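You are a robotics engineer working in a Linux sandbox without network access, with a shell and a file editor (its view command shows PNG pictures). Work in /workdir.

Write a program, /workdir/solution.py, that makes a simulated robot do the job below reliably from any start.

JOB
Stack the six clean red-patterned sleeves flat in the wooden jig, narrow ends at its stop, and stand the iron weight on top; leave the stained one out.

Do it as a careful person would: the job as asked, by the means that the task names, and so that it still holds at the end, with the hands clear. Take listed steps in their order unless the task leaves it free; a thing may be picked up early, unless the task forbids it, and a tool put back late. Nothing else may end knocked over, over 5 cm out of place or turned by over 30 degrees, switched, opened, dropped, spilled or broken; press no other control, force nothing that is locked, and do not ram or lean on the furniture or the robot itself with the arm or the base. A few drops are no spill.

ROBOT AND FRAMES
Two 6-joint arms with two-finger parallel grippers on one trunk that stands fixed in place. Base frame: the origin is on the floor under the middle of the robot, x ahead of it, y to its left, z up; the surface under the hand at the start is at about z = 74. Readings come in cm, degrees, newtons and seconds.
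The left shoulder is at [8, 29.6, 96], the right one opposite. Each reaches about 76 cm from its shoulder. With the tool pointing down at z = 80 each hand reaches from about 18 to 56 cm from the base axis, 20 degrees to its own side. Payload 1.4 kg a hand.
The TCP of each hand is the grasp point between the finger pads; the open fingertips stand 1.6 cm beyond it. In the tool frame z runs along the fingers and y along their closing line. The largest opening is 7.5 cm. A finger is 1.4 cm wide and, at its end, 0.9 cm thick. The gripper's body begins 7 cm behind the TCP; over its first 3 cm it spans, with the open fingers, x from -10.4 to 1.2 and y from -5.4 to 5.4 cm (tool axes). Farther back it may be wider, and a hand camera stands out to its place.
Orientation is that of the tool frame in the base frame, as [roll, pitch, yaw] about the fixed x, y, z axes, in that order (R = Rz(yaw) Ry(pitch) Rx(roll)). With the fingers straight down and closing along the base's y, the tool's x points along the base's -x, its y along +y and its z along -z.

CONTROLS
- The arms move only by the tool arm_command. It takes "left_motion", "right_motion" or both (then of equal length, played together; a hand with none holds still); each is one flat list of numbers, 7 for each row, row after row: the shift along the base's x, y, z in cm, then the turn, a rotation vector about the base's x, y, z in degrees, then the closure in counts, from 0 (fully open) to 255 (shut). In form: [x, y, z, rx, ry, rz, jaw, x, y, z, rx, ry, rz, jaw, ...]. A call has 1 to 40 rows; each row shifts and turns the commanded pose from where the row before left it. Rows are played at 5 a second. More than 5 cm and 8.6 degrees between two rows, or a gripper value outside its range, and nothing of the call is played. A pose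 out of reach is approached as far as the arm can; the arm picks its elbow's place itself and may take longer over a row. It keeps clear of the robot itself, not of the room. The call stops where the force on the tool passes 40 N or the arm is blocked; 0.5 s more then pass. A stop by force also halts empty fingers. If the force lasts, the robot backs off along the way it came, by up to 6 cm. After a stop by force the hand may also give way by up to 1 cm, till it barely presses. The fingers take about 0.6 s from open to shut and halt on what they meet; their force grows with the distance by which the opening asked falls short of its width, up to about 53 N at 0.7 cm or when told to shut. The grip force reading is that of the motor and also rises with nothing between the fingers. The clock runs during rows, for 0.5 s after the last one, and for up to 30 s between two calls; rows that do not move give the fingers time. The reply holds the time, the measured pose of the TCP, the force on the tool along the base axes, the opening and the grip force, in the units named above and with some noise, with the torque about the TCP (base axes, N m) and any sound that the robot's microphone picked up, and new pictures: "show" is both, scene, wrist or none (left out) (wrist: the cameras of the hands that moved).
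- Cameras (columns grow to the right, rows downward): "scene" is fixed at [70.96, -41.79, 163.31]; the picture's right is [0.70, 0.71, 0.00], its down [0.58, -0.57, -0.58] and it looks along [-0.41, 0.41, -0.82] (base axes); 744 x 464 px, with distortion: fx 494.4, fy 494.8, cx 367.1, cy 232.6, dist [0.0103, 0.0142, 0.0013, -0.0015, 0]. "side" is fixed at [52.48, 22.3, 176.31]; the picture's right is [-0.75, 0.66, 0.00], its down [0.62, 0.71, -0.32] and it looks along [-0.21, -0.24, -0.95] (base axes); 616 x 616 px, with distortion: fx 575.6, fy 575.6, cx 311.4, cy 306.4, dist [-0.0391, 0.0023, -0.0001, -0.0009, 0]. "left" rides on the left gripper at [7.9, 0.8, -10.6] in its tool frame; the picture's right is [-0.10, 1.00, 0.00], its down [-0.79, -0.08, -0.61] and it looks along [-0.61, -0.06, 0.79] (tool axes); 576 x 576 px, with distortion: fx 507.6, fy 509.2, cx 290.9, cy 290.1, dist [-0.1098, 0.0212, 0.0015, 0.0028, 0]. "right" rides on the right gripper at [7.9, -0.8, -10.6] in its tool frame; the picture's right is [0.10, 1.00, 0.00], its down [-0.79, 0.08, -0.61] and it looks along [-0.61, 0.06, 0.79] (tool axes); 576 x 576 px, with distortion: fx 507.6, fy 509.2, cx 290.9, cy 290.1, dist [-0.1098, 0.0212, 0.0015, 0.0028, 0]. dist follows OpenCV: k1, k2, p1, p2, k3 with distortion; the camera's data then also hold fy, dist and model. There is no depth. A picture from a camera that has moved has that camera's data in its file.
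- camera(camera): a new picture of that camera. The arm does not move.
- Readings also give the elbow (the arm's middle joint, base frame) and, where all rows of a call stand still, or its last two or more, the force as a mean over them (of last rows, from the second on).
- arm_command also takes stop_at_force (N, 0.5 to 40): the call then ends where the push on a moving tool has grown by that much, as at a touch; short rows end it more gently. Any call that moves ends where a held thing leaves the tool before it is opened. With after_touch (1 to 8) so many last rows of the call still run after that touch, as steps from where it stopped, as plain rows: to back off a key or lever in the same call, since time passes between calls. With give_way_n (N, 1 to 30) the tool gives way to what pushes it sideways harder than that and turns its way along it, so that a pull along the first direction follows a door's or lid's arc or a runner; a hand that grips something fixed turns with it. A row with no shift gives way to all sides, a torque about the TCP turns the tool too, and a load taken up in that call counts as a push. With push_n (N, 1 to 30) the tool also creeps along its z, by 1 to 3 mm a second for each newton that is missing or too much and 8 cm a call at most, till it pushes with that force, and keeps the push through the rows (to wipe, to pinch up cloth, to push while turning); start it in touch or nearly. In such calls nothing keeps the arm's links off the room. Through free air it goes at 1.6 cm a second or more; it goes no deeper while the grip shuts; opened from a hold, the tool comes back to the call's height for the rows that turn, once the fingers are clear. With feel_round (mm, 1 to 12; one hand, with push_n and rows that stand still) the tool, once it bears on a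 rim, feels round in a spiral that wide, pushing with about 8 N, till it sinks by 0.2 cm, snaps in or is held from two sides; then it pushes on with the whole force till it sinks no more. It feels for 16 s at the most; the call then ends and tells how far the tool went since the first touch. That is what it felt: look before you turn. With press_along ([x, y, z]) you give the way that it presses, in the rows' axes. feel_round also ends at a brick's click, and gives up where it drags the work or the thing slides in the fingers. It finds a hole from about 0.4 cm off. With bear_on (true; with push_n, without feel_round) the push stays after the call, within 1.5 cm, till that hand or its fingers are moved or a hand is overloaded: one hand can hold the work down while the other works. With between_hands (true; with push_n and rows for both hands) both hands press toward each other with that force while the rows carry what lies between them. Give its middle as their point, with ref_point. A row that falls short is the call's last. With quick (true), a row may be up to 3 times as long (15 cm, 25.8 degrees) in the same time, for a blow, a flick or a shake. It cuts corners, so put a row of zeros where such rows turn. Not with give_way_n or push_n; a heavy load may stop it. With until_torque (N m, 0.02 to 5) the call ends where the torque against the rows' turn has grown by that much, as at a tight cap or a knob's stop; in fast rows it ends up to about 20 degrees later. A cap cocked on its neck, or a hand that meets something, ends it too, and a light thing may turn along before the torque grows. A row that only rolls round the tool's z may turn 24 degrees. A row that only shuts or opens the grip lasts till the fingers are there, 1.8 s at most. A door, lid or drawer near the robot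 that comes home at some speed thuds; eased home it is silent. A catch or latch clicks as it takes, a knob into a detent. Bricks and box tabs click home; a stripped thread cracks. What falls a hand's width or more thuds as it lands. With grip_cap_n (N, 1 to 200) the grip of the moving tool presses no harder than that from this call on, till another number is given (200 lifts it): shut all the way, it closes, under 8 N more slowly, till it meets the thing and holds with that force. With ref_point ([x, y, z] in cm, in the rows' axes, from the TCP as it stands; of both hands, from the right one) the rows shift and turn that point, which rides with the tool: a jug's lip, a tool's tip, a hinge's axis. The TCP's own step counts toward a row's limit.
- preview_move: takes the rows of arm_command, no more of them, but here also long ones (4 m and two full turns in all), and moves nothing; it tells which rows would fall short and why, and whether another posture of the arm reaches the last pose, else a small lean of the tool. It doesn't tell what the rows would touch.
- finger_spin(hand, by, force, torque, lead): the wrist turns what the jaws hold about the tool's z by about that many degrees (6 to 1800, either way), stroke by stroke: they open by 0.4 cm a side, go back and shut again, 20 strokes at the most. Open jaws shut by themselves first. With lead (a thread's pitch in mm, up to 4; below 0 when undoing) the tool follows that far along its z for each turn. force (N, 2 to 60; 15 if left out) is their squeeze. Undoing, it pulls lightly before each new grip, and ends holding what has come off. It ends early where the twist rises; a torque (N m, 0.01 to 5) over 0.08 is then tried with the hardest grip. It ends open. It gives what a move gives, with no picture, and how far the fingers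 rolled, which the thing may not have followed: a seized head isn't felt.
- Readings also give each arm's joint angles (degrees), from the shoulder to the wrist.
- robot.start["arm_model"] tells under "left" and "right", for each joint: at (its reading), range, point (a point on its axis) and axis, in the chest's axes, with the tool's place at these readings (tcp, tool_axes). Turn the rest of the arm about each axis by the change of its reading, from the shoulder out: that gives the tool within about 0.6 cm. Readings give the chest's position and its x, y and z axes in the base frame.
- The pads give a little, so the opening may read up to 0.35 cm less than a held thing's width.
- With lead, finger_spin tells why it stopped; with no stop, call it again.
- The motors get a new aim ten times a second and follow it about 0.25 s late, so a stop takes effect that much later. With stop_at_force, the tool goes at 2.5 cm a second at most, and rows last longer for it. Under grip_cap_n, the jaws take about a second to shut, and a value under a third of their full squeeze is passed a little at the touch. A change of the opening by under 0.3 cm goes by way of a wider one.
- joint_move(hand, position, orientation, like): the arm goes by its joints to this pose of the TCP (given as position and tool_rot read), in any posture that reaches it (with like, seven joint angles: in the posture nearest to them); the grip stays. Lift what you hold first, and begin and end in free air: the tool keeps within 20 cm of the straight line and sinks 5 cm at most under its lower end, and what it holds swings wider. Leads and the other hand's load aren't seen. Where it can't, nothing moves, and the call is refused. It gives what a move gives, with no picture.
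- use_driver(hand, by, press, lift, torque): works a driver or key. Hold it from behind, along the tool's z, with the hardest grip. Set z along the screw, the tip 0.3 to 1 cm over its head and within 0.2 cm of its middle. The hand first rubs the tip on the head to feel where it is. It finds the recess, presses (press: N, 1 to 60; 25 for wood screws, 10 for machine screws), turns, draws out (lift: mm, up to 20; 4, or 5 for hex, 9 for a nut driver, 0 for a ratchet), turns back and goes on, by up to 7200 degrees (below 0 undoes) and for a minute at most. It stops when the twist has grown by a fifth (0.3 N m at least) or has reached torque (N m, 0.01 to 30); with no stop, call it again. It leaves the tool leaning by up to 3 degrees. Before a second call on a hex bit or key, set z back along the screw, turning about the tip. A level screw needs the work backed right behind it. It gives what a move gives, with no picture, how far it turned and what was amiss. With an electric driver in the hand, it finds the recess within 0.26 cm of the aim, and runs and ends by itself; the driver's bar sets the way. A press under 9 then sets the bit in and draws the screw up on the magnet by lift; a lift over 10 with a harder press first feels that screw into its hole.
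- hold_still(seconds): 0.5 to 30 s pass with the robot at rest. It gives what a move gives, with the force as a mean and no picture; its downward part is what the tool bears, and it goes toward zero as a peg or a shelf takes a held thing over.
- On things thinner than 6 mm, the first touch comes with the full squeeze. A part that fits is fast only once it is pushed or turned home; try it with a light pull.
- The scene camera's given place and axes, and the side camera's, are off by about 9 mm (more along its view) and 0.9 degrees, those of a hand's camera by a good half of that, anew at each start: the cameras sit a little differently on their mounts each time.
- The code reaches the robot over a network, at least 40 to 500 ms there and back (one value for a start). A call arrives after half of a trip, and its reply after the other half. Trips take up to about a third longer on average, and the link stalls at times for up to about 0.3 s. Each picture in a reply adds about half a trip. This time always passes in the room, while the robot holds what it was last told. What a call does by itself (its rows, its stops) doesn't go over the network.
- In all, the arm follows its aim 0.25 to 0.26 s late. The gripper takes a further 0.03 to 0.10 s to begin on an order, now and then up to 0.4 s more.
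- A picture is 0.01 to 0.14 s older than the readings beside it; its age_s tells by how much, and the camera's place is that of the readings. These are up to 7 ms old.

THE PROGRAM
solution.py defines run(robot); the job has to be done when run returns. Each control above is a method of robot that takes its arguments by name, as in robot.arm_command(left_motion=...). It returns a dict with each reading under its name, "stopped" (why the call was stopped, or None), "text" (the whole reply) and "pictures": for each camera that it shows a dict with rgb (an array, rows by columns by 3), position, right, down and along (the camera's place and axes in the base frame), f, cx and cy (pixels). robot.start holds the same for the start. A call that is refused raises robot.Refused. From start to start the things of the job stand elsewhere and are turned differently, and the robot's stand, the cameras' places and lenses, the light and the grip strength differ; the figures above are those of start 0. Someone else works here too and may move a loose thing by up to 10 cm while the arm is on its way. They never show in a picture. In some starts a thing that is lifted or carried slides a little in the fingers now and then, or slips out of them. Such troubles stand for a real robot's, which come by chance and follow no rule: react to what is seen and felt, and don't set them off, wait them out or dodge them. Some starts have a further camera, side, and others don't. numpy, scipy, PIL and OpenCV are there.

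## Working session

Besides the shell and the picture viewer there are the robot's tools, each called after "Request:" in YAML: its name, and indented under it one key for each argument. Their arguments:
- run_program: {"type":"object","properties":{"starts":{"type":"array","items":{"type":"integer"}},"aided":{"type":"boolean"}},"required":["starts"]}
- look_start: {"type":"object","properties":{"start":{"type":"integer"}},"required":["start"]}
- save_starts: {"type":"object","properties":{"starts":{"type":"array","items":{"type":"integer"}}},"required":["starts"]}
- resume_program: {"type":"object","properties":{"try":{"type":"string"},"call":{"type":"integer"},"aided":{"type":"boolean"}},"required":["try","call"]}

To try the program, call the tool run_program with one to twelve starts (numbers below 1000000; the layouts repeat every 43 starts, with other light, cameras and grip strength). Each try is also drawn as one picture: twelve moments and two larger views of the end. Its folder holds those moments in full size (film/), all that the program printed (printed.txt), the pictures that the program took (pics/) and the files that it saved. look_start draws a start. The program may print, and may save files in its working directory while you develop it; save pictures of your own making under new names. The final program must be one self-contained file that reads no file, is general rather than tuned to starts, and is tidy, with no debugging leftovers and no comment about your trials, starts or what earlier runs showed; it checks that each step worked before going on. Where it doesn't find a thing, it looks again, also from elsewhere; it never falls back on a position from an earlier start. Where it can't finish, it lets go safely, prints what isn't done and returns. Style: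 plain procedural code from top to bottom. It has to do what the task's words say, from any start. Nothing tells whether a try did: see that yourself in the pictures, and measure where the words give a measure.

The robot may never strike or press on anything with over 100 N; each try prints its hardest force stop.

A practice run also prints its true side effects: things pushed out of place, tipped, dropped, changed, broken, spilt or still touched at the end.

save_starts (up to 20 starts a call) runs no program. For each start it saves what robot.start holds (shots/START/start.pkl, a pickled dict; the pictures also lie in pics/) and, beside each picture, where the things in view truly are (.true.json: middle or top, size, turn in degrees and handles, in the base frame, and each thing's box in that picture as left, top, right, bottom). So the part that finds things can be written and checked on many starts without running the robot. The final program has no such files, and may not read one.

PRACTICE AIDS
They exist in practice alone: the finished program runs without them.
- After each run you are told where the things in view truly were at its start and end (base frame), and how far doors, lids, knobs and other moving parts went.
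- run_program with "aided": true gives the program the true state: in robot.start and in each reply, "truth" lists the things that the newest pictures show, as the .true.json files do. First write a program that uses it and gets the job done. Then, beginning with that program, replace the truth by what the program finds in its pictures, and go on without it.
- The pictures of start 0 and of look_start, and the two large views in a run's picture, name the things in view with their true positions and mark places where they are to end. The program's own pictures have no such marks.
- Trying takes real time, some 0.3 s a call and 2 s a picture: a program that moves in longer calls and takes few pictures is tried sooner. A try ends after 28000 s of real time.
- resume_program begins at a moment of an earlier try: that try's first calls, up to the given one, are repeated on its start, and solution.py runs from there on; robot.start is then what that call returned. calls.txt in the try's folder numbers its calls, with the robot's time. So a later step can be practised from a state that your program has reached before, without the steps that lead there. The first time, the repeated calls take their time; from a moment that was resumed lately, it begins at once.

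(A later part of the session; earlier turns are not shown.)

```bash
cd /workdir && cat dev/dbg.py dev/p2.py
```

```text
np.set_printoptions(precision=2, suppress=True, linewidth=190)  #D
LAST, COUNT = [None], [0]  #D
def note(*a): print(*a, flush=True)  #D
def keep(view, edges, found): LAST[0] = view, edges, found  #D
DEBUG.append(keep)  #D
def snap(tag, marks=()):  #D
    view, edges, found = LAST[0]; im = view['lens']['rgb'][..., ::-1].copy(); vis = shows(view, edges['points'])  #D
    for k, (u, v) in enumerate(project(view, edges['points'])):  #D
        if vis[k]: cv2.circle(im, (int(u * 8), int(v * 8)), 12, (255, 0, 0) if found[k] else (0, 0, 255), -1, cv2.LINE_AA, 3)  #D
    for u, v in project(view, np.reshape(marks, (-1, 3))): cv2.circle(im, (int(u), int(v)), 2, (255, 0, 255), -1)  #D
    COUNT[0] += 1; cv2.imwrite('v%02d_%s.jpg' % (COUNT[0], tag), im)  #D
TRUE = {}  #D
def truth(robot, tag='', lo=-99, hi=99):  #D
    if 'truth' not in robot.start: return  #D
    def poses(rep):  #D
        out = []  #D
        for t in {tuple(t['centre']): t for t in rep['truth'] if 'sleeve' in t['name']}.values():  #D
            c = np.array(t['corners']); k = int(np.argmin([np.linalg.norm(c[i] - c[(i + 1) % 4]) for i in range(4)]))  #D
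            a, b = (c[k] + c[(k + 1) % 4]) / 2, (c[(k + 2) % 4] + c[(k + 3) % 4]) / 2  #D
            out.append((np.r_[a[:2], np.degrees(np.arctan2(*(b - a)[1::-1]))], t['top_z'], t['name'][0]))  #D
        return sorted(out, key=lambda o: o[0][1])  #D
    if 'J' not in TRUE: TRUE['J'] = poses(robot.start)[0][0] * [1, 1, 0] + [0.15, -16.5, 0]  #D
    rep = robot.camera(camera='side' if 'side' in robot.start['pictures'] else 'scene')  #D
    note('     TRUE', tag, *['%s%s z%.1f' % (n if n == 's' else '', relative(TRUE['J'], p).round(1), z - 75) for p, z, n in poses(rep) if lo < p[1] - TRUE['J'][1] < hi])  #D
DUMPS = [0]  #D
def dump(arm, job):  #D
    import pickle; DUMPS[0] += 1  #D
    a = {k: v for k, v in arm.items() if k != 'robot'}; a['reply'] = {'pictures': {k: dict(v) for k, v in a['reply'].get('pictures', {}).items()}}  #D
    pickle.dump((a, job), open('d%02d.pkl' % DUMPS[0], 'wb')); note('   dump', DUMPS[0])  #D
def held(arm, job, tag, near=None):  #D
    robot = arm['robot']  #D
    if 'truth' not in robot.start: return  #D
    if 'J' not in TRUE: truth(robot)  #D
    rep = robot.camera(camera='side' if 'side' in robot.start['pictures'] else 'scene')  #D
    tip = tip_of(arm, job['jig']); ts = [t for t in rep['truth'] if 'sleeve' in t['name']]  #D
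    t = min(ts, key=lambda t: np.linalg.norm((into(TRUE['J'], t['centre']) - [0, 0, 75] - tip - [-1, 4, 0]) * [1, 1, 3]))  #D
    c = into(TRUE['J'], t['corners']) - [0, 0, 75]  #D
    note('     HELD', tag, 'tip', tip.round(1), 'NF', c[0].round(1), 'NN', c[1].round(1), 'WN', c[2].round(1), 'WF', c[3].round(1), 'C', (into(TRUE['J'], t['centre']) - [0, 0, 75]).round(1))  #D
def wsnap(view, foot):  #D
    im = view['lens']['rgb'][..., ::-1].copy()  #D
    for r, lo, hi in WEIGHT:  #D
        for z in (lo, hi):  #D
            for u, v in project(view, foot + ring(r, z)): cv2.circle(im, (int(u), int(v)), 1, (255, 0, 255), -1)  #D
    COUNT[0] += 1; cv2.imwrite('v%02d_weight.jpg' % COUNT[0], np.hstack([im, cv2.cvtColor((255 * view['iron'] * view['free']).astype(np.uint8), cv2.COLOR_GRAY2BGR)]))  #D


# ---------------------------------------------------------------- arms

class Unfinished(Exception):
    """A step failed although it was tried again."""


JOINTS = [0, 1, 3, 4, 5, 6]
PLAY = np.array([0.3, 1.45, 1.15, 0.75, 0.85, 0.55])


def forward(arm, q):
    """Pose of the TCP at these joint angles, and how it changes with each of them."""
    model, axes, shift, joints = arm["model"], np.eye(3), arm["chest"], []
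    for angle, j in zip(q, JOINTS):
        point, axis = axes @ model["point"][j] + shift, axes @ model["axis"][j]
        joints.append((point, axis))
        step = spin(axis * (angle - model["at"][j]))
        axes, shift = step @ axes, step @ (shift - point) + point
    tcp = axes @ model["tcp"] + shift
    points, lines = np.array(joints).transpose(1, 0, 2)
    return tcp, axes @ np.transpose(model["tool_axes"]), np.vstack([np.radians(np.cross(lines, tcp - points).T), lines.T])


def inverse(arm, place, axes, q):
    """Joint angles for a pose, starting from q, and what is left of the distance to it."""
    low, high = np.array(arm["model"]["range"])[JOINTS].T
    for _ in range(25):
        tcp, now, jacobian = forward(arm, q)
        error = np.r_[place - tcp, rotvec(axes @ now.T)]
        if np.abs(error).max() < 0.005:
            break
        step = np.linalg.solve(jacobian.T @ jacobian + 1e-4 * np.eye(6), jacobian.T @ error)
        q = np.clip(q + step / max(1, np.abs(step).max() / 20), low, high)
    return q, np.abs(error).max()


def believe(arm, bias):
    """Take the joints to stand this far from their motors' readings."""
    arm["bias"] = bias
    arm["place"], arm["axes"], _ = forward(arm, arm["motors"] + bias)


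def read(arm, reply):
    name = arm["name"]
    place, axes = np.array(reply[name + "_position"], float), turn(*reply[name + "_tool_rot"])
    arm["motors"] = inverse(arm, place, axes, np.array(reply[name + "_joint angles"], float)[JOINTS])[0]
    arm["gap"], arm["force"], arm["reply"] = reply[name + "_finger_gap"], np.array(reply[name + "_force"], float), reply
    believe(arm, arm["bias"])


def new_arm(robot, name):
    arm = {"name": name, "robot": robot, "model": robot.start["arm_model"][name], "chest": np.array(robot.start["chest position"], float),
           "opening": 7.5, "lead": np.array([-PLAY, PLAY]), "bias": np.zeros(6), "mount": None, "located": False}
    read(arm, robot.start)
    arm["aim"] = arm["home"] = arm["place"], arm["axes"]
    return arm


def move(arm, poses, opening=None, step=3.0, rest=1, free=True, **options):
    """Take the TCP through the poses on straight lines, aiming each joint past its goal by its friction.

    In free air, where the arm comes to rest teaches how much that friction is, and a stopped move is finished slowly."""
    arm["opening"] = arm["opening"] if opening is None else opening
    counts = 255 * (1 - arm["opening"] / 7.5)
    before, (aim, aim_axes) = arm["motors"], arm["aim"]
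    lead = np.clip(inverse(arm, aim, aim_axes, before)[0] - before, *arm["lead"])
    place, axes, rows, passed, way = arm["place"], arm["axes"], [], [], np.zeros(6)
    q = anchor = before + arm["bias"]
    for k, (goal, goal_axes) in enumerate(poses):
        swing = rotvec(goal_axes @ axes.T)
        n = int(max(np.linalg.norm(goal - place) / step, np.linalg.norm(swing) / (2.5 * step))) + 1
        for s in np.arange(1, n + 1) / n:
            q = inverse(arm, place + s * (goal - place), spin(s * swing) @ axes, q)[0]
            moving = np.abs(q - anchor) > 0.08
            way, anchor = np.where(moving, np.sign(q - anchor), way), np.where(moving, q, anchor)
            lead = np.where(way > 0, arm["lead"][1], np.where(way < 0, arm["lead"][0], 0.6 * lead + 0.4 * arm["lead"].mean(0)))
            target, target_axes, _ = forward(arm, q - arm["bias"] + lead)
            row = np.r_[target - aim, rotvec(target_axes @ aim_axes.T)]
            parts = int(max(np.linalg.norm(row[:3]) / 4.9, np.linalg.norm(row[3:]) / 8.4)) + 1
            rows += [[*(row / parts), counts]] * parts
            passed.append((place + (s - 0.5 / n) * (goal - place), k))
            aim, aim_axes = target, target_axes
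        place, axes = goal, goal_axes
    rows += [[0, 0, 0, 0, 0, 0, counts]] * rest
    for k in range(0, len(rows), 40):
        chosen = {key: value for key, value in options.items() if key != "show" or k + 40 >= len(rows)}
        reply = arm["robot"].arm_command(**{arm["name"] + "_motion": np.ravel(rows[k:k + 40]).tolist()}, **chosen)
        if reply["stopped"]:
            break
    read(arm, reply)
    arm["aim"] = forward(arm, arm["motors"])[:2] if reply["stopped"] else (aim, aim_axes)
    if free and rest and not reply["stopped"]:
        lag = inverse(arm, aim, aim_axes, arm["motors"])[0] - arm["motors"]
        for j in np.flatnonzero(way * (arm["motors"] - before) > 0.15):
            side = int(way[j] > 0)
            change = np.clip(lag[j] - arm["lead"][side, j], -1.5, 1.5)
            arm["lead"][side, j] += 0.8 * change
            arm["lead"][1 - side, j] += 0.15 * change
    if len(poses): note('  mv', arm["name"][0], 't %.1f' % reply['t'], 'err', arm['place'] - poses[-1][0], rotvec(arm['axes'] @ poses[-1][1].T), 'F', arm['force'], 'gap', arm['gap'], reply['stopped'] or '')  #D
    if reply["stopped"] and free and len(poses):
        if "stop_at_force" in options:
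            raise Unfinished("the %s arm is blocked" % arm["name"])
        k = min(passed, key=lambda point: np.linalg.norm(point[0] - arm["place"]))[1]
        move(arm, poses[k:], step=1, rest=rest, stop_at_force=30, **options)


def tip_at(frame, point, tilt, gap=0.0):
    """The TCP pose that puts the right-hand fingertip at a point of a flat frame (z above the deck), the tool tilted from straight down."""
    axes = turn(z=frame[2] + tilt[2]) @ turn(x=tilt[0]) @ turn(y=tilt[1]) @ DOWN
    return outof(frame, point) + [0, 0, DECK] - axes @ [0, -gap / 2, 1.6], axes


def tip_of(arm, frame, gap=0.0):
    return into(frame, arm["place"] + arm["axes"] @ [0, -gap / 2, 1.6]) - [0, 0, DECK]


def touch(arm, frame, point, tilt, gap=0.0):
    """Lower the fingertip toward this point, and on past it, until something holds it up. Returns its height there."""
    for depth in point[2] - np.array([0, 0.5, 1.0]):
        move(arm, [tip_at(frame, (point[0], point[1], depth), tilt, gap)], step=1, free=False)
        level = tip_of(arm, frame, gap)[2]
        note('   touch', tip_of(arm, frame, gap) - [point[0], point[1], 0], depth)  #D
        if level > depth + 0.3:
            break
    return level


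def outward(arm, point):
    return unit((point - arm["chest"] - arm["model"]["point"][0]) * [1, 1, 0])


def bearing(arm, point):
    return np.degrees(np.arctan2(*outward(arm, point)[1::-1]))


def reaches(arm, pose, spare=2.5):
    return inverse(arm, pose[0] + spare * outward(arm, pose[0]), pose[1], arm["motors"])[1] < 0.05


def withdraw(arm):
    """Straight up, then back to where the arm began."""
    lift = arm["place"] + [0, 0, max(0, DECK + 10 - arm["place"][2])] - outward(arm, arm["place"])
    move(arm, [(lift, arm["axes"]), arm["home"]], 7.5 if arm["opening"] else 0, rest=0)


def hand_view(arm):
    """What the hand's camera shows now, placed where the arm is believed to be."""
    name = arm["name"]
    picture = arm["reply"].get("pictures", {}).get(name) or arm["robot"].camera(camera=name)["pictures"][name]
    if arm["mount"] is None:
        arm["mount"] = find_mount(picture, *forward(arm, arm["motors"])[:2], arm["gap"])
    view = dict(new_view(picture), place=arm["place"] + arm["axes"] @ arm["mount"][0], axes=arm["axes"] @ arm["mount"][1])
    mask_fingers(view, arm["place"], arm["axes"], arm["gap"])
    return view


def correct(arm, change):
    q = inverse(arm, arm["place"] + change[:3], spin(change[3:]) @ arm["axes"], arm["motors"] + arm["bias"])[0]
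    believe(arm, q - arm["motors"])
```

```bash
cd /workdir && cat dev/p3.py
```

```text
# ---------------------------------------------------------------- looking

def things(job, without=None, margin=1.0):
    """The fixtures and the paper that may hide them; the sleeves on the rails are drawn larger by the margin."""
    parts = fixtures(job["jig"]) + [sleeve(pose, DECK, margin) for k, pose in job["row"].items() if k != without]
    return parts + [solid(job["jig"], (0, 30), (-4, -8.3), (4, 8.3), DECK, DECK + 0.2, PAPER)] * (job["stacked"] > 0)


def fixed_edges(job):
    return range(len(fixtures(job["jig"])))


def new_job(jig):
    """The jig, and where on the rails beside it to look for the sleeves, the topmost first."""
    return {"jig": jig, "row": {k: absolute(jig, (0.2, 16.5 + 7 * k, 0)) for k in range(SLEEVES)}, "stacked": 0}


def survey(view):
    """Where the scene camera sees the jig with the row of sleeves."""
    jig = np.array([28.0, -17.0, 0.0])
    for grids, gap in (([span(18, 1), span(25, 1), span(12, 4)], 3), ([span(1, 0.25), span(1, 0.25), span(3, 0.5)], 1.5)):
        solids = things(new_job(jig), margin=0)
        jig = search(view, outline(view, solids, range(len(solids)), 1.5), jig, grids, gap)
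    return jig


def find_camera(view, arm, job):
    """The change of the hand's believed pose that fits the view to the fixtures; None if they aren't recognised."""
    solids, centre, best = things(job, margin=0), np.r_[arm["place"][:2], 0], (0, None)
    edges = outline(view, solids, range(len(solids)), 0.8)
    tries = [(centre, 0.5), (search(view, edges, centre, [span(1.5, 0.3), span(1.5, 0.3), [0]], 7), 0.7)] * arm["located"]
    for seen, doubt in tries + [(None, 1.5)]:
        if seen is None:
            seen = search(view, edges, centre, [span(5, 0.5), span(5, 0.5), span(4, 4)], 12)
        first = np.r_[(centre - seen)[:2], 0, 0, 0, -seen[2]]
        ranges = [reach for reach in (30, 18, 10, 6, 4) if reach < 40 * doubt]
        change, _, count, shares = fit(shifted(view, arm["place"], first), arm["place"] + first[:3], (doubt, 3 * doubt), ranges, things(job), fixed_edges(job))
        note('   cam', first[[0, 1, 5]], change, count, round(shares[0], 2))  #D
        if count > 1.1 * best[0] and count >= 40 and shares[0] > 0.65:
            best = count, np.r_[first[:3] + change[:3], rotvec(spin(change[3:]) @ spin(first[3:]))]
            if shares[0] > 0.85:
                break
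    return best[1]


def look(arm, job):
    """Correct the arm's bias by its camera's picture. Returns the corrected view, or None."""
    view = hand_view(arm)
    dump(arm, job)  #D
    change = find_camera(view, arm, job)
    if change is None:
        snap('nolook')  #D
        return None
    view = shifted(view, arm["place"], change)
    correct(arm, change)
    arm["located"] = True
    return view


def look_at_jig(arm, job, heights=(9, 13, 17)):
    for height in heights:
        move(arm, [tip_at(job["jig"], (7, -3, height), (40, 0, -14))], 7.5, rest=2, show="wrist")
        view = look(arm, job)
        if view is not None:
            return view
    raise Unfinished("the jig is not recognised")


def find_jig(right):
    """Find the jig and the stained sleeve from above, then place the jig where the right arm's readings have it."""
    view = new_view(right["robot"].start["pictures"]["scene"])
    job = seen = new_job(survey(view))
    blots = [blot(view, pose) for pose in seen["row"].values()]
    look_at_jig(right, job, (13, 17, 21))
    shift = np.r_[(forward(right, right["motors"])[0] - right["place"])[:2], 0]
    correct(right, np.r_[shift, 0, 0, 0])
    job = dict(new_job(seen["jig"] + shift), scene_shift=shift, stained=np.argmax(blots) if max(blots) > 3 else None)
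    move(right, [tip_at(job["jig"], (15, -7.5, 5), (61, RAKE, EDGE_YAW))], 2, rest=2, show="wrist")
    look(right, job)
    job["bias at jig"] = right["bias"]
    return job


def find_sleeve(arm, job, k):
    """Look for sleeve k where it was last known, then from higher up and farther around. Notes its pose; returns the view."""
    for height, grids, gap in ((9, (span(2.5, 0.25), span(3, 0.25), span(10, 1)), 6), (14, (span(6, 0.5), span(8, 0.5), span(20, 2)), 9),
                               (19, (span(10, 0.5), span(14, 0.5), span(30, 3)), 9)):
        pose = job["row"][k]
        if arm["name"] == "right":
            spot = tip_at(pose * [1, 1, 0], (9, -8 - (height - 9) / 2, height), (44, 0, -14))
        else:
            middle = outof(pose, (14, -1, 0))
            spot = tip_at((*middle[:2], min(bearing(arm, middle), -15)), (-9, 0, height + 1), (0, 0, 0))
        move(arm, [spot], 7.5, rest=2, show="wrist")
        view = look(arm, job)
        if view is None:
            continue
        solids = things(job, without=k)
        pose = search(view, outline(view, solids + [sleeve(pose, DECK + 0.03)], [len(solids)], 0.7), pose, grids, gap)
        change, pose, count, shares = fit(view, arm["place"], (0.2, 0.6), (10, 6, 4, 4), solids, fixed_edges(job), pose)
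        note('   sleeve', k, relative(job["jig"], pose), change, count, np.round(shares, 2), 'blot', blot(view, pose)); snap('sleeve%d' % k)  #D
        if shares[1] > 0.6:
            correct(arm, change)
            job["row"][k] = pose
            return view
    raise Unfinished("sleeve %d of the row is not found" % (k + 1))


# ---------------------------------------------------------------- sleeves

def drag(arm, start, goal, point, level):
    """Press the shut fingertips on a point of a sleeve, at about this level, and slide it from one flat pose to another."""
    heading = min(bearing(arm, (outof(start, point) + outof(goal, point)) / 2), 0) - start[2]
    for lean in range(8, 48, 8):
        tilt = (0, -lean, heading)
        x, y, z = np.add(point, [0, 0, level]) + turn(z=heading) @ turn(y=-lean) @ [0.65, 0, 0]
        if all(reaches(arm, tip_at(pose, (x, y, z + 4), tilt)) for pose in (start, goal)):
            break
    note('   drag', relative(start, goal), tilt)  #D
    move(arm, [tip_at(start, (x, y, z + h), tilt) for h in (5, 1.5)], 0)
    z = touch(arm, start, (x, y, z - 1.1), tilt)
    move(arm, [tip_at(goal, (x, y, z - 0.6), tilt)], step=1.2, free=False)
    move(arm, [tip_at(goal, (x, y, z + 4), tilt)], step=2, rest=0)


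def slide(left, job, k, y):
    """Slide sleeve k along the rails until it lies square, this far from the jig."""
    jig = job["jig"]
    for attempt in range(5):
        find_sleeve(left, job, k)
        start = relative(jig, job["row"][k])
        middle = outof(start, (14, 0, 0))[1]
        if abs(middle - y) < 1.5 + 0.3 * attempt and abs(start[2]) < 6 + attempt:
            withdraw(left)
            return
        rail = min(RAILS[1:3], key=lambda x: abs(x - start[0] - 14))
        point = into(start, (rail, outof(start, (rail, -1.5, 0))[1], 0))
        goal = absolute(jig, (rail - point[0], y, 0))
        drag(left, job["row"][k], goal, point, 0)
        job["row"][k] = goal
        truth(left["robot"], 'dragged', 8, 70)  #D
    raise Unfinished("sleeve %d of the row does not slide" % (k + 1))


def scoop_site(job, k):
    """Where the near edge of sleeve k crosses between the middle rails, and the yaw of a finger pad along that edge."""
    x, y, yaw = relative(job["jig"], absolute(job["row"][k], (15.5, -5.3, 0)))
    return absolute(job["jig"], (np.clip(x, 14.0, 15.4), y, 0)), EDGE_YAW + yaw


def within_reach(right, job, k):
    site, yaw = scoop_site(job, k)
    return reaches(right, tip_at(site, (0, 2, -0.5), (30, RAKE, yaw), SCOOP_GAP), 3.5)


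def scoop(arm, job, k, clearance):
    """Skim the lower finger over the table and under the edge of sleeve k, turn it flatter, shut and lift.

    Returns how far from its narrow end the sleeve is held, or None."""
    site, yaw = scoop_site(job, k)
    upright, flat = (30, RAKE, yaw), (52, RAKE, yaw)
    held(arm, job, 'before')  #D
    move(arm, [tip_at(site, p, upright, SCOOP_GAP) for p in ((-0.5, -1.2, 4.5), (0, -0.7, 1.6))], SCOOP_GAP, step=2)
    table = touch(arm, site, (0, -0.7, -1.4), upright, SCOOP_GAP)
    for y, z in ((-1.2, 0.28), (-0.4, 0.13), (0.4, 0.03), (1.5, 0)):
        move(arm, [tip_at(site, (0, y, table + clearance + z), upright, SCOOP_GAP)], step=0.5, free=y < 1)
        note('   slid', tip_of(arm, site, SCOOP_GAP) - [0, 0, table])  #D
    grip = tip_of(arm, job["row"][k], SCOOP_GAP)[0]
    move(arm, [tip_at(site, (0, 2.1, table + 1.0), flat, SCOOP_GAP)], step=1.2, rest=0)
    move(arm, [], 0, rest=4)
    note('   shut', round(grip, 2), tip_of(arm, job["row"][k]), arm["gap"])  #D
    job["row"][k] = job["row"][k] + [0, 1, 0]
    move(arm, [tip_at(site, p, flat) for p in ((0, 2.5, 4), (0, 0, 10))], step=2, rest=0)
    return grip if arm["gap"] > HELD else None


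def lay(arm, job, grip):
    """Bring the held sleeve down between the fences, a little back where they are wider apart, and slide it up to the stop."""
    x, y = grip + 0.2, -4.0
    believe(arm, job["bias at jig"])
    way = [(x + 4, y + 4.5, 13, 72), (x + 4, y + 2.2, 8.5, 72), (x + 2.5, y + 0.7, 5.2, 67), (x, y, 2.5, 61),
           (x, y - 3, 2.5, 61), (x, y - 3.5, 5, 61)]
    way = [tip_at(job["jig"], p[:3], (p[3], RAKE, EDGE_YAW)) for p in way]
    move(arm, way[:1], step=2.5, rest=0)
    move(arm, way[1:4], step=1.5, rest=2)
    held(arm, job, 'low')  #D
    move(arm, [], 2, rest=3)
    move(arm, way[4:], step=1.2, rest=2, show="wrist")
    job["stacked"] += 1
    if look(arm, job) is not None:
        job["bias at jig"] = arm["bias"]
    truth(arm["robot"], 'laid')  #D


def stack_faults(view, job):
    """How much of each fence's top is under paper, by side and end, and how far the paper stands out at the wide end."""
    def paper(x, y, z):
        points = outof(job["jig"], np.stack(np.broadcast_arrays(x, y, z), -1))
        return sample(view["maps"][PAPER], project(view, points)), shows(view, points)

    x = np.linspace(*FENCES.T, 16, axis=1)
    tops, seen = paper(x, np.reshape([-1, 1], (2, 1, 1)) * (3.85 + 0.12 * x), FENCE_TOP)
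    ends = paper(np.arange(24, 34, 0.1), span(4, 1)[:, None], DECK + 0.1 * job["stacked"] + 0.1)[0]
    note('   faults', (tops * seen).sum(2).ravel(), seen.sum(2).ravel(), 24 + 0.1 * (ends > 0.5).sum(1) - 27)  #D
    return (tops * seen).sum(2) / np.maximum(seen.sum(2), 6), np.median(24 + 0.1 * (ends > 0.5).sum(1)) - 27


def settle(right, job):
    view = look_at_jig(right, job)
    snap('check')  #D
    stack_faults(view, job)


def make_room(right, job):
    move(right, [tip_at(job["jig"], (8, -14, 14), (40, 0, -14))], 7.5, rest=0)


def stack_sleeve(right, left, job, k):
    """Take sleeve k to the jig, unless it turns out to be stained."""
    for clearance in (0.17, 0.1, 0.2, 0.05, 0.25, 0.12, 0.17):
        if not within_reach(right, job, k) and relative(job["jig"], job["row"][k])[1] > STATION + 2:
            make_room(right, job)
            slide(left, job, k, STATION)
        if blot(find_sleeve(right, job, k), job["row"][k]) > 3:
            job["stained"] = k
            return
        grip = scoop(right, job, k, clearance)
        if grip is not None:
            del job["row"][k]
            lay(right, job, grip)
            settle(right, job)
            return
    raise Unfinished("sleeve %d of the row could not be picked up" % (k + 1))


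def stack_sleeves(right, left, job):
    """Stack the clean sleeves from the top of the row down. The stained one is slid off those under it, and back afterward."""
    places = dict(job["row"])
    for k in range(SLEEVES):
        note('SLEEVE', k)  #D
        if k != job["stained"]:
            stack_sleeve(right, left, job, k)
        if k == job["stained"] and k < SLEEVES - 1:
            make_room(right, job)
            slide(left, job, k, PARKING)
    make_room(right, job)
    for k in job["row"]:
        slide(left, job, k, relative(job["jig"], places[k])[1])
```

```bash
cd /workdir && cat dev/p4.py
```

```text
# ---------------------------------------------------------------- weight

def camera_clear(job, place, axes):
    camera = place + axes @ [7.9, 0, -10.6]
    gaps = [np.hypot(max(0, -cv2.pointPolygonTest(part["corners"][:, :2].astype(np.float32), tuple(camera[:2]), True)), max(0, camera[2] - part["high"]))
            for part in things(job, margin=0)]
    return min(gaps + [camera[2] - TOP]) > 2.8 and (camera[0] > 22 or camera[2] > 90)


def stance(arm, job, knob, lean):
    """Tool axes with this lean in which the arm can take the knob with its camera clear of everything, or None."""
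    for swing in (0, 12, -12, 24, -24, 36, -36, 50, -50):
        axes = turn(z=bearing(arm, knob) + swing) @ turn(y=-lean) @ DOWN
        if all(camera_clear(job, knob - back * axes[:, 2], axes) for back in (0, 2, 4)) and reaches(arm, (knob + [0, 0, 3], axes), 2):
            return axes
    return None


def plan_weight(arms, job, knob, goal):
    """The arm that can carry the weight most upright, and its tool axes for taking it and for setting it down."""
    for lean, arm in itertools.product((10, 20, 30, 36, 42, 47, 51, 54, 57), arms):
        taking, setting = stance(arm, job, knob, lean), stance(arm, job, goal, lean)
        if taking is not None and setting is not None:
            note('   plan', arm['name'], lean, knob, np.degrees(np.arctan2([taking[1, 2], setting[1, 2]], [taking[0, 2], setting[0, 2]])))  #D
            return arm, taking, setting
    raise Unfinished("the weight is out of reach")


def find_weight(arms, job):
    """Roughly where the weight's knob is, by the scene camera."""
    for arm in arms:
        withdraw(arm)
    view = new_view(arms[0]["robot"].camera(camera="scene")["pictures"]["scene"])
    foot, match = spot_weight(view, (58, -5, TOP), (28, 45))
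    note('   scene weight', foot + job["scene_shift"], match)  #D
    return foot + job["scene_shift"] + KNOB


def see_knob(arm, knob, room):
    """Where the hand's camera shows the knob, within this room of where it is expected; None if it isn't there."""
    view = hand_view(arm)
    dump(arm, {'knob': knob})  #D
    foot, match = spot_weight(view, knob - KNOB, (room, room))
    note('   knob', foot + KNOB - knob, round(match, 2), fit_weight(view, foot) + KNOB - knob); wsnap(view, fit_weight(view, foot))  #D
    return fit_weight(view, foot) + KNOB if match > 0.5 else None


def take_weight(arm, knob, axes):
    """Close in on the knob, looking twice on the way, and lift it. Tells whether it is held."""
    move(arm, [(knob - 9 * axes[:, 2] + [0, 0, 4], axes)], 7.5, rest=0)
    for back, room in ((9, 7), (4, 2)):
        move(arm, [(knob - back * axes[:, 2], axes)], step=2, rest=2, show="wrist")
        knob = see_knob(arm, knob, room)
        if knob is None or not reaches(arm, (knob, axes), 0):
            return False
    move(arm, [(knob, axes)], step=1.2, rest=2)
    move(arm, [], 0, rest=5)
    if arm["gap"] > 1:
        move(arm, [(arm["place"] + [0, 0, 5], axes)], step=1.2, free=False)
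    return arm["gap"] > 1


def set_down(arm, knob, axes):
    """Lower the held weight until it stands, let go and back off."""
    for depth in (0.8, 1.5, 2.2):
        move(arm, [(knob - [0, 0, depth], axes)], step=0.6, rest=2, free=False)
        if arm["place"][2] > knob[2] - depth + 0.4:
            break
    move(arm, [(arm["place"], axes)], free=False)
    move(arm, [], 7.5, rest=4)
    knob = arm["place"]
    move(arm, [(knob - 2 * axes[:, 2] + [0, 0, 1], axes), (knob - 8 * axes[:, 2], axes)], step=1.5, rest=2, show="wrist")
    return knob


def place_weight(arms, job):
    goal = outof(job["jig"], (15, 0, DECK + 0.12 * job["stacked"])) + KNOB
    for attempt in range(5):
        knob = find_weight(arms, job)
        arm, taking, setting = plan_weight(arms, job, knob, goal)
        if not take_weight(arm, knob, taking):
            move(arm, [], 7.5, rest=3)
            continue
        move(arm, [(goal + [0, 0, 3.5], setting)], step=2, free=False)
        if arm["gap"] < 1:
            move(arm, [], 7.5, rest=3)
            continue
        if see_knob(arm, set_down(arm, goal, setting), 2) is not None:
            return
    raise Unfinished("the weight could not be stood on the stack")


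# ---------------------------------------------------------------- the job

def run(robot):
    right, left = new_arm(robot, "right"), new_arm(robot, "left")
    try:
        job = find_jig(right)
        stack_sleeves(right, left, job)
        place_weight((right, left), job)
    except (Unfinished, robot.Refused) as reason:
        print("Not done:", reason)
    for arm in (right, left):
        withdraw(arm)
    truth(robot, 'end')  #D
```

```bash
cd /workdir && ls runs | tail -5 && tail -75 runs/033_start13/printed.txt | sed 's/  */ /g' | cut -c1-220; nproc; free -g
```

```text
029_start2
030_start2
031_start2
032_start2
033_start13
 mv r t 283.9 err [-0.01 -0.08 -0.12] [-0.18 0.19 -0. ] F [-9.6 -9.7 1.4] gap 3.48 
 slid [-0.02 0.31 0.08]
 mv r t 285.4 err [-0.03 0.02 0.04] [-0.13 0.11 -0.11] F [ -9.7 -10. 2.2] gap 3.48 
 slid [-0.04 1.52 0.22]
 mv r t 287.9 err [ 0.27 0.03 -0.04] [-0.12 -0.37 -0.2 ] F [ 6.8 5.8 -3.5] gap 3.48 
 shut 14.27 [14.77 -1.87 2.28] 0.17
 mv r t 291.1 err [0.44 0.3 0.34] [ 0.69 -1.15 -0.14] F [ 5.7 5.5 -1.6] gap 0.17 
 mv r t 294.0 err [ 0.51 -0.11 -0.06] [-0.66 -0.52 -1.18] F [-0.1 -0.8 3.7] gap 0.17 
 mv r t 297.0 err [0.01 0.28 0.13] [ 0.28 -0.25 0.73] F [ 4.9 -0.4 -4.4] gap 0.17 
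 HELD low tip [14.5 -3.7 2.6] NF [ 0.1 -2.5 1.9] NN [26.8 -6.3 3. ] WN [27.2 5.4 0.3] WF [0.3 2.9 0.3] C [13.9 -0.2 1.3]
 mv r t 300.9 err [ 0.19 0.04 -0.01] [-0.13 -0.5 -0.23] F [ 0.3 2.2 -4. ] gap 2.05 
 dump 30
 cam [ 0. 0. -0.] [ 1.33 0.35 -1.04 4.08 3.6 4.21] 105 0.7
 cam [ 0. 0. -0.] [ 1.32 0.35 -1.03 4.08 3.62 4.21] 106 0.71
 cam [-4. 0.5 4. ] [ 0.9 0.15 -1.04 4.29 0.84 -2.82] 98 0.47
 TRUE laid [-0.1 -0.4 -0.2] z0.3 [-0.1 -0.3 -0.2] z0.3 [-0.1 -0.1 -2. ] z3.0 [ 0.1 0.3 -4.3] z3.0 [ 0.3 0.4 -2.3] z2.9 [ 0.7 0.7 -6. ] z3.2 s[ 1.6 16.8 -6. ] z0.1
 mv r t 305.0 err [-0.2 0.16 0.22] [-0.04 -0.21 0.09] F [ 4.2 -0.6 -2.1] gap 7.5 
 dump 31
 cam [ 0. 0. -0.] [ 0.42 -1.39 -1.33 1.39 -5.02 -1.3 ] 266 0.62
 cam [ 1.5 -1.5 -0. ] [-2.83 0.26 -0.74 -1.32 -6.17 -5.43] 326 0.84
 cam [ 3. -2. -0.] [-4.33 0.76 -0.74 -1.33 -6.18 -5.44] 326 0.85
 faults [ 0.92 16. 0.25 0.22] [16 16 13 16] [3.3 2.7 2.1 1.5 1. 0.8 0.6 0.4 0.3]
 mv r t 308.6 err [ 1.07 -0.11 -0.36] [-0.32 -1.12 -1.5 ] F [-4.1 0.9 -0.5] gap 7.5 
 mv l t 311.4 err [ 0.23 -0.11 0.02] [-0.24 -0.28 -0.25] F [-4.7 3.7 -0.7] gap 7.47 
 dump 32
 cam [ 0. 0. -0.] [ 0.35 0.77 -0.26 0.6 -0.36 0.47] 231 0.91
 sleeve 2 [ 1.47 16.96 -6.02] [ 0.01 0.32 0.08 -0.65 0.09 -0.1 ] 266 [1. 1.01] blot 9.1875
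 drag [-1.68 13.44 6.02] (0, -8, np.float64(-18.392818927019622))
 mv l t 314.6 err [0.08 0.15 0.14] [ 0.01 -0.22 0.21] F [0.4 1.1 2.4] gap 0.02 
 mv l t 316.1 err [-0.16 0.22 0.88] [0.16 0.37 0.1 ] F [-4.7 3.9 7.2] gap 0.02 
 touch [-0.19 0.21 -0.13] -1.0095374843759575
 mv l t 319.6 err [ 0.02 -0.33 0.65] [-1.04 -0.45 0.03] F [ 4.9 -3.6 2. ] gap 0.02 
 mv l t 320.6 err [ 0.67 -0.14 0.07] [-0.5 -1.68 -0.34] F [-0.9 0.3 -1.9] gap 0.02 
 TRUE dragged s[ 1.5 29.6 -0.4] z0.1
 mv l t 322.8 err [-0.1 -0.04 0.15] [0.13 0.37 0.27] F [ 5.9 -1.8 0.5] gap 7.46 
 dump 33
 cam [ 0. 0. -0.] [-0. -0.48 0.19 0.16 0.13 -0.2 ] 285 1.01
 sleeve 2 [ 1.34 29.45 -0.24] [ 0.03 0.12 0.04 -0.18 0.17 -0.1 ] 309 [1. 1.02] blot 7.4375
 mv l t 326.4 err [ 0.61 -0.06 -0.03] [-0.1 -2.03 -0.14] F [-1.6 -0.9 -2.9] gap 7.46 
 mv r t 328.7 err [-0.45 0.49 0.18] [1.16 0.5 0.09] F [-0.4 0.7 -3.4] gap 7.5 
 mv l t 329.7 err [ 0.03 0.04 -0.35] [-0.07 0.06 -0.24] F [-3.2 -0.3 -3.4] gap 7.46 
 scene weight [64.69 9.16 74. ] 0.7489779861067598
 plan left 42 [64.69 9.16 77.7 ] [-19.54 -45.84]
 mv l t 334.5 err [-0.67 -0.01 -0.31] [ 0.46 1.39 -0.19] F [-8.8 2.9 -1.3] gap 7.46 
 mv l t 335.9 err [-0.76 0.37 -0.97] [ 0.71 1.62 -0.06] F [-0.6 -0.7 1.5] gap 7.46 
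 dump 34
 knob [-0.7 0. 0. ] 0.89 [ 0.59 -0.39 -0.69]
 mv l t 338.0 err [-0.22 -0.13 0.21] [-0.06 -0.23 -0.12] F [-9.1 3.4 0.6] gap 7.46 
 dump 35
 knob [ 0.7 -0.7 0. ] 0.74 [-0.49 -0.23 0.38]
 mv l t 340.1 err [ 0.74 -0.1 0.63] [-0.58 -1.63 -0.12] F [-10.4 4.8 1. ] gap 7.46 
 mv l t 344.0 err [-1.54 0.71 -3.57] [1.77 4.75 0.08] F [-1.5 0.4 -8. ] gap 2.57 
 mv l t 346.6 err [ 9.65 8.59 -1.08] [ 1.43 0.54 11.47] F [-7. 2.8 0.1] gap 0.0 stopped in row 10 (left hand): the held thing left the tool; the commanded pose is now the measured one
 mv r t 349.7 err [-0.3 0.09 -0.76] [0.46 1.32 0.19] F [-5.3 0.8 -2.8] gap 7.5 
 mv l t 353.6 err [1.78 0.3 0.61] [ 1.01 -2.42 1.19] F [3.8 0.2 3. ] gap 7.48 
 scene weight [57.69 2.16 74. ] 0.7335411400900362
 plan left 30 [57.69 2.16 77.7 ] [-28.3 -45.84]
 mv l t 358.1 err [1.1 0.64 0.43] [ 0.14 -0.79 1.42] F [-9.4 4.9 -1.1] gap 7.48 
 mv l t 359.7 err [1.03 0.67 0.05] [ 0.48 -0.53 0.92] F [-0.7 0.6 1.7] gap 7.48 
 dump 36
 knob [-0.7 0. 0. ] 0.79 [ 0.33 -0.3 -0.66]
 mv l t 362.1 err [1.62 0.43 1.11] [-0.5 -2.15 1.17] F [-11.3 6.1 0. ] gap 7.48 
 dump 37
 knob [ 0. -0.7 0. ] 0.81 [-0.22 0.09 0.41]
 mv l t 364.4 err [1.15 0.69 1.18] [-0.1 -1.23 1.22] F [-12.3 6.7 0.3] gap 7.48 
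 mv l t 368.7 err [-0.09 1. -1.74] [1.58 2.4 0.96] F [-14.5 6.2 -5.1] gap 2.4 
 mv l t 371.5 err [-0.11 1.44 -2.25] [3.14 1.59 1.13] F [ 5.9 -7.7 -5.4] gap 2.41 
 mv l t 373.6 err [1.2 0.35 1.44] [-0.99 -1.76 1.22] F [ 1.1 -1. 5.3] gap 2.41 
 mv l t 374.6 err [0.95 1.1 0.08] [-0.4 -0.38 1.46] F [-9.3 7.7 -0.6] gap 2.41 
 mv l t 379.6 err [ 1.29 0.89 -0.27] [-0.13 -0.99 1.41] F [ 5.8 -5.8 -0.3] gap 7.46 
 dump 38
 knob [-1.4 1.4 0. ] 0.79 [-1.03 0.81 -1.13]
 mv r t 381.0 err [-0.55 0.25 -0.6 ] [0.59 2.01 0.08] F [-6.4 0.2 -1.6] gap 7.5 
 mv l t 384.7 err [ 0.99 -0.02 0.05] [ 0.61 -1.02 0.57] F [ 2.8 -0.3 0. ] gap 7.46 
 TRUE end [ 1. -0.6 -0.1] z0.9 [ 1. -0.5 -0.3] z0.5 [ 1.1 -0.3 -2. ] z2.9 [ 1.2 0.1 -4.3] z2.9 [ 1.3 0.2 -2.5] z2.9 [ 1.8 0.4 -6. ] z3.1 s[ 1.5 29.6 -0.4] z0.1
2
               total        used        free      shared  buff/cache   available
Mem:               3           0           3           0           0           3
Swap:              0           0           0
```

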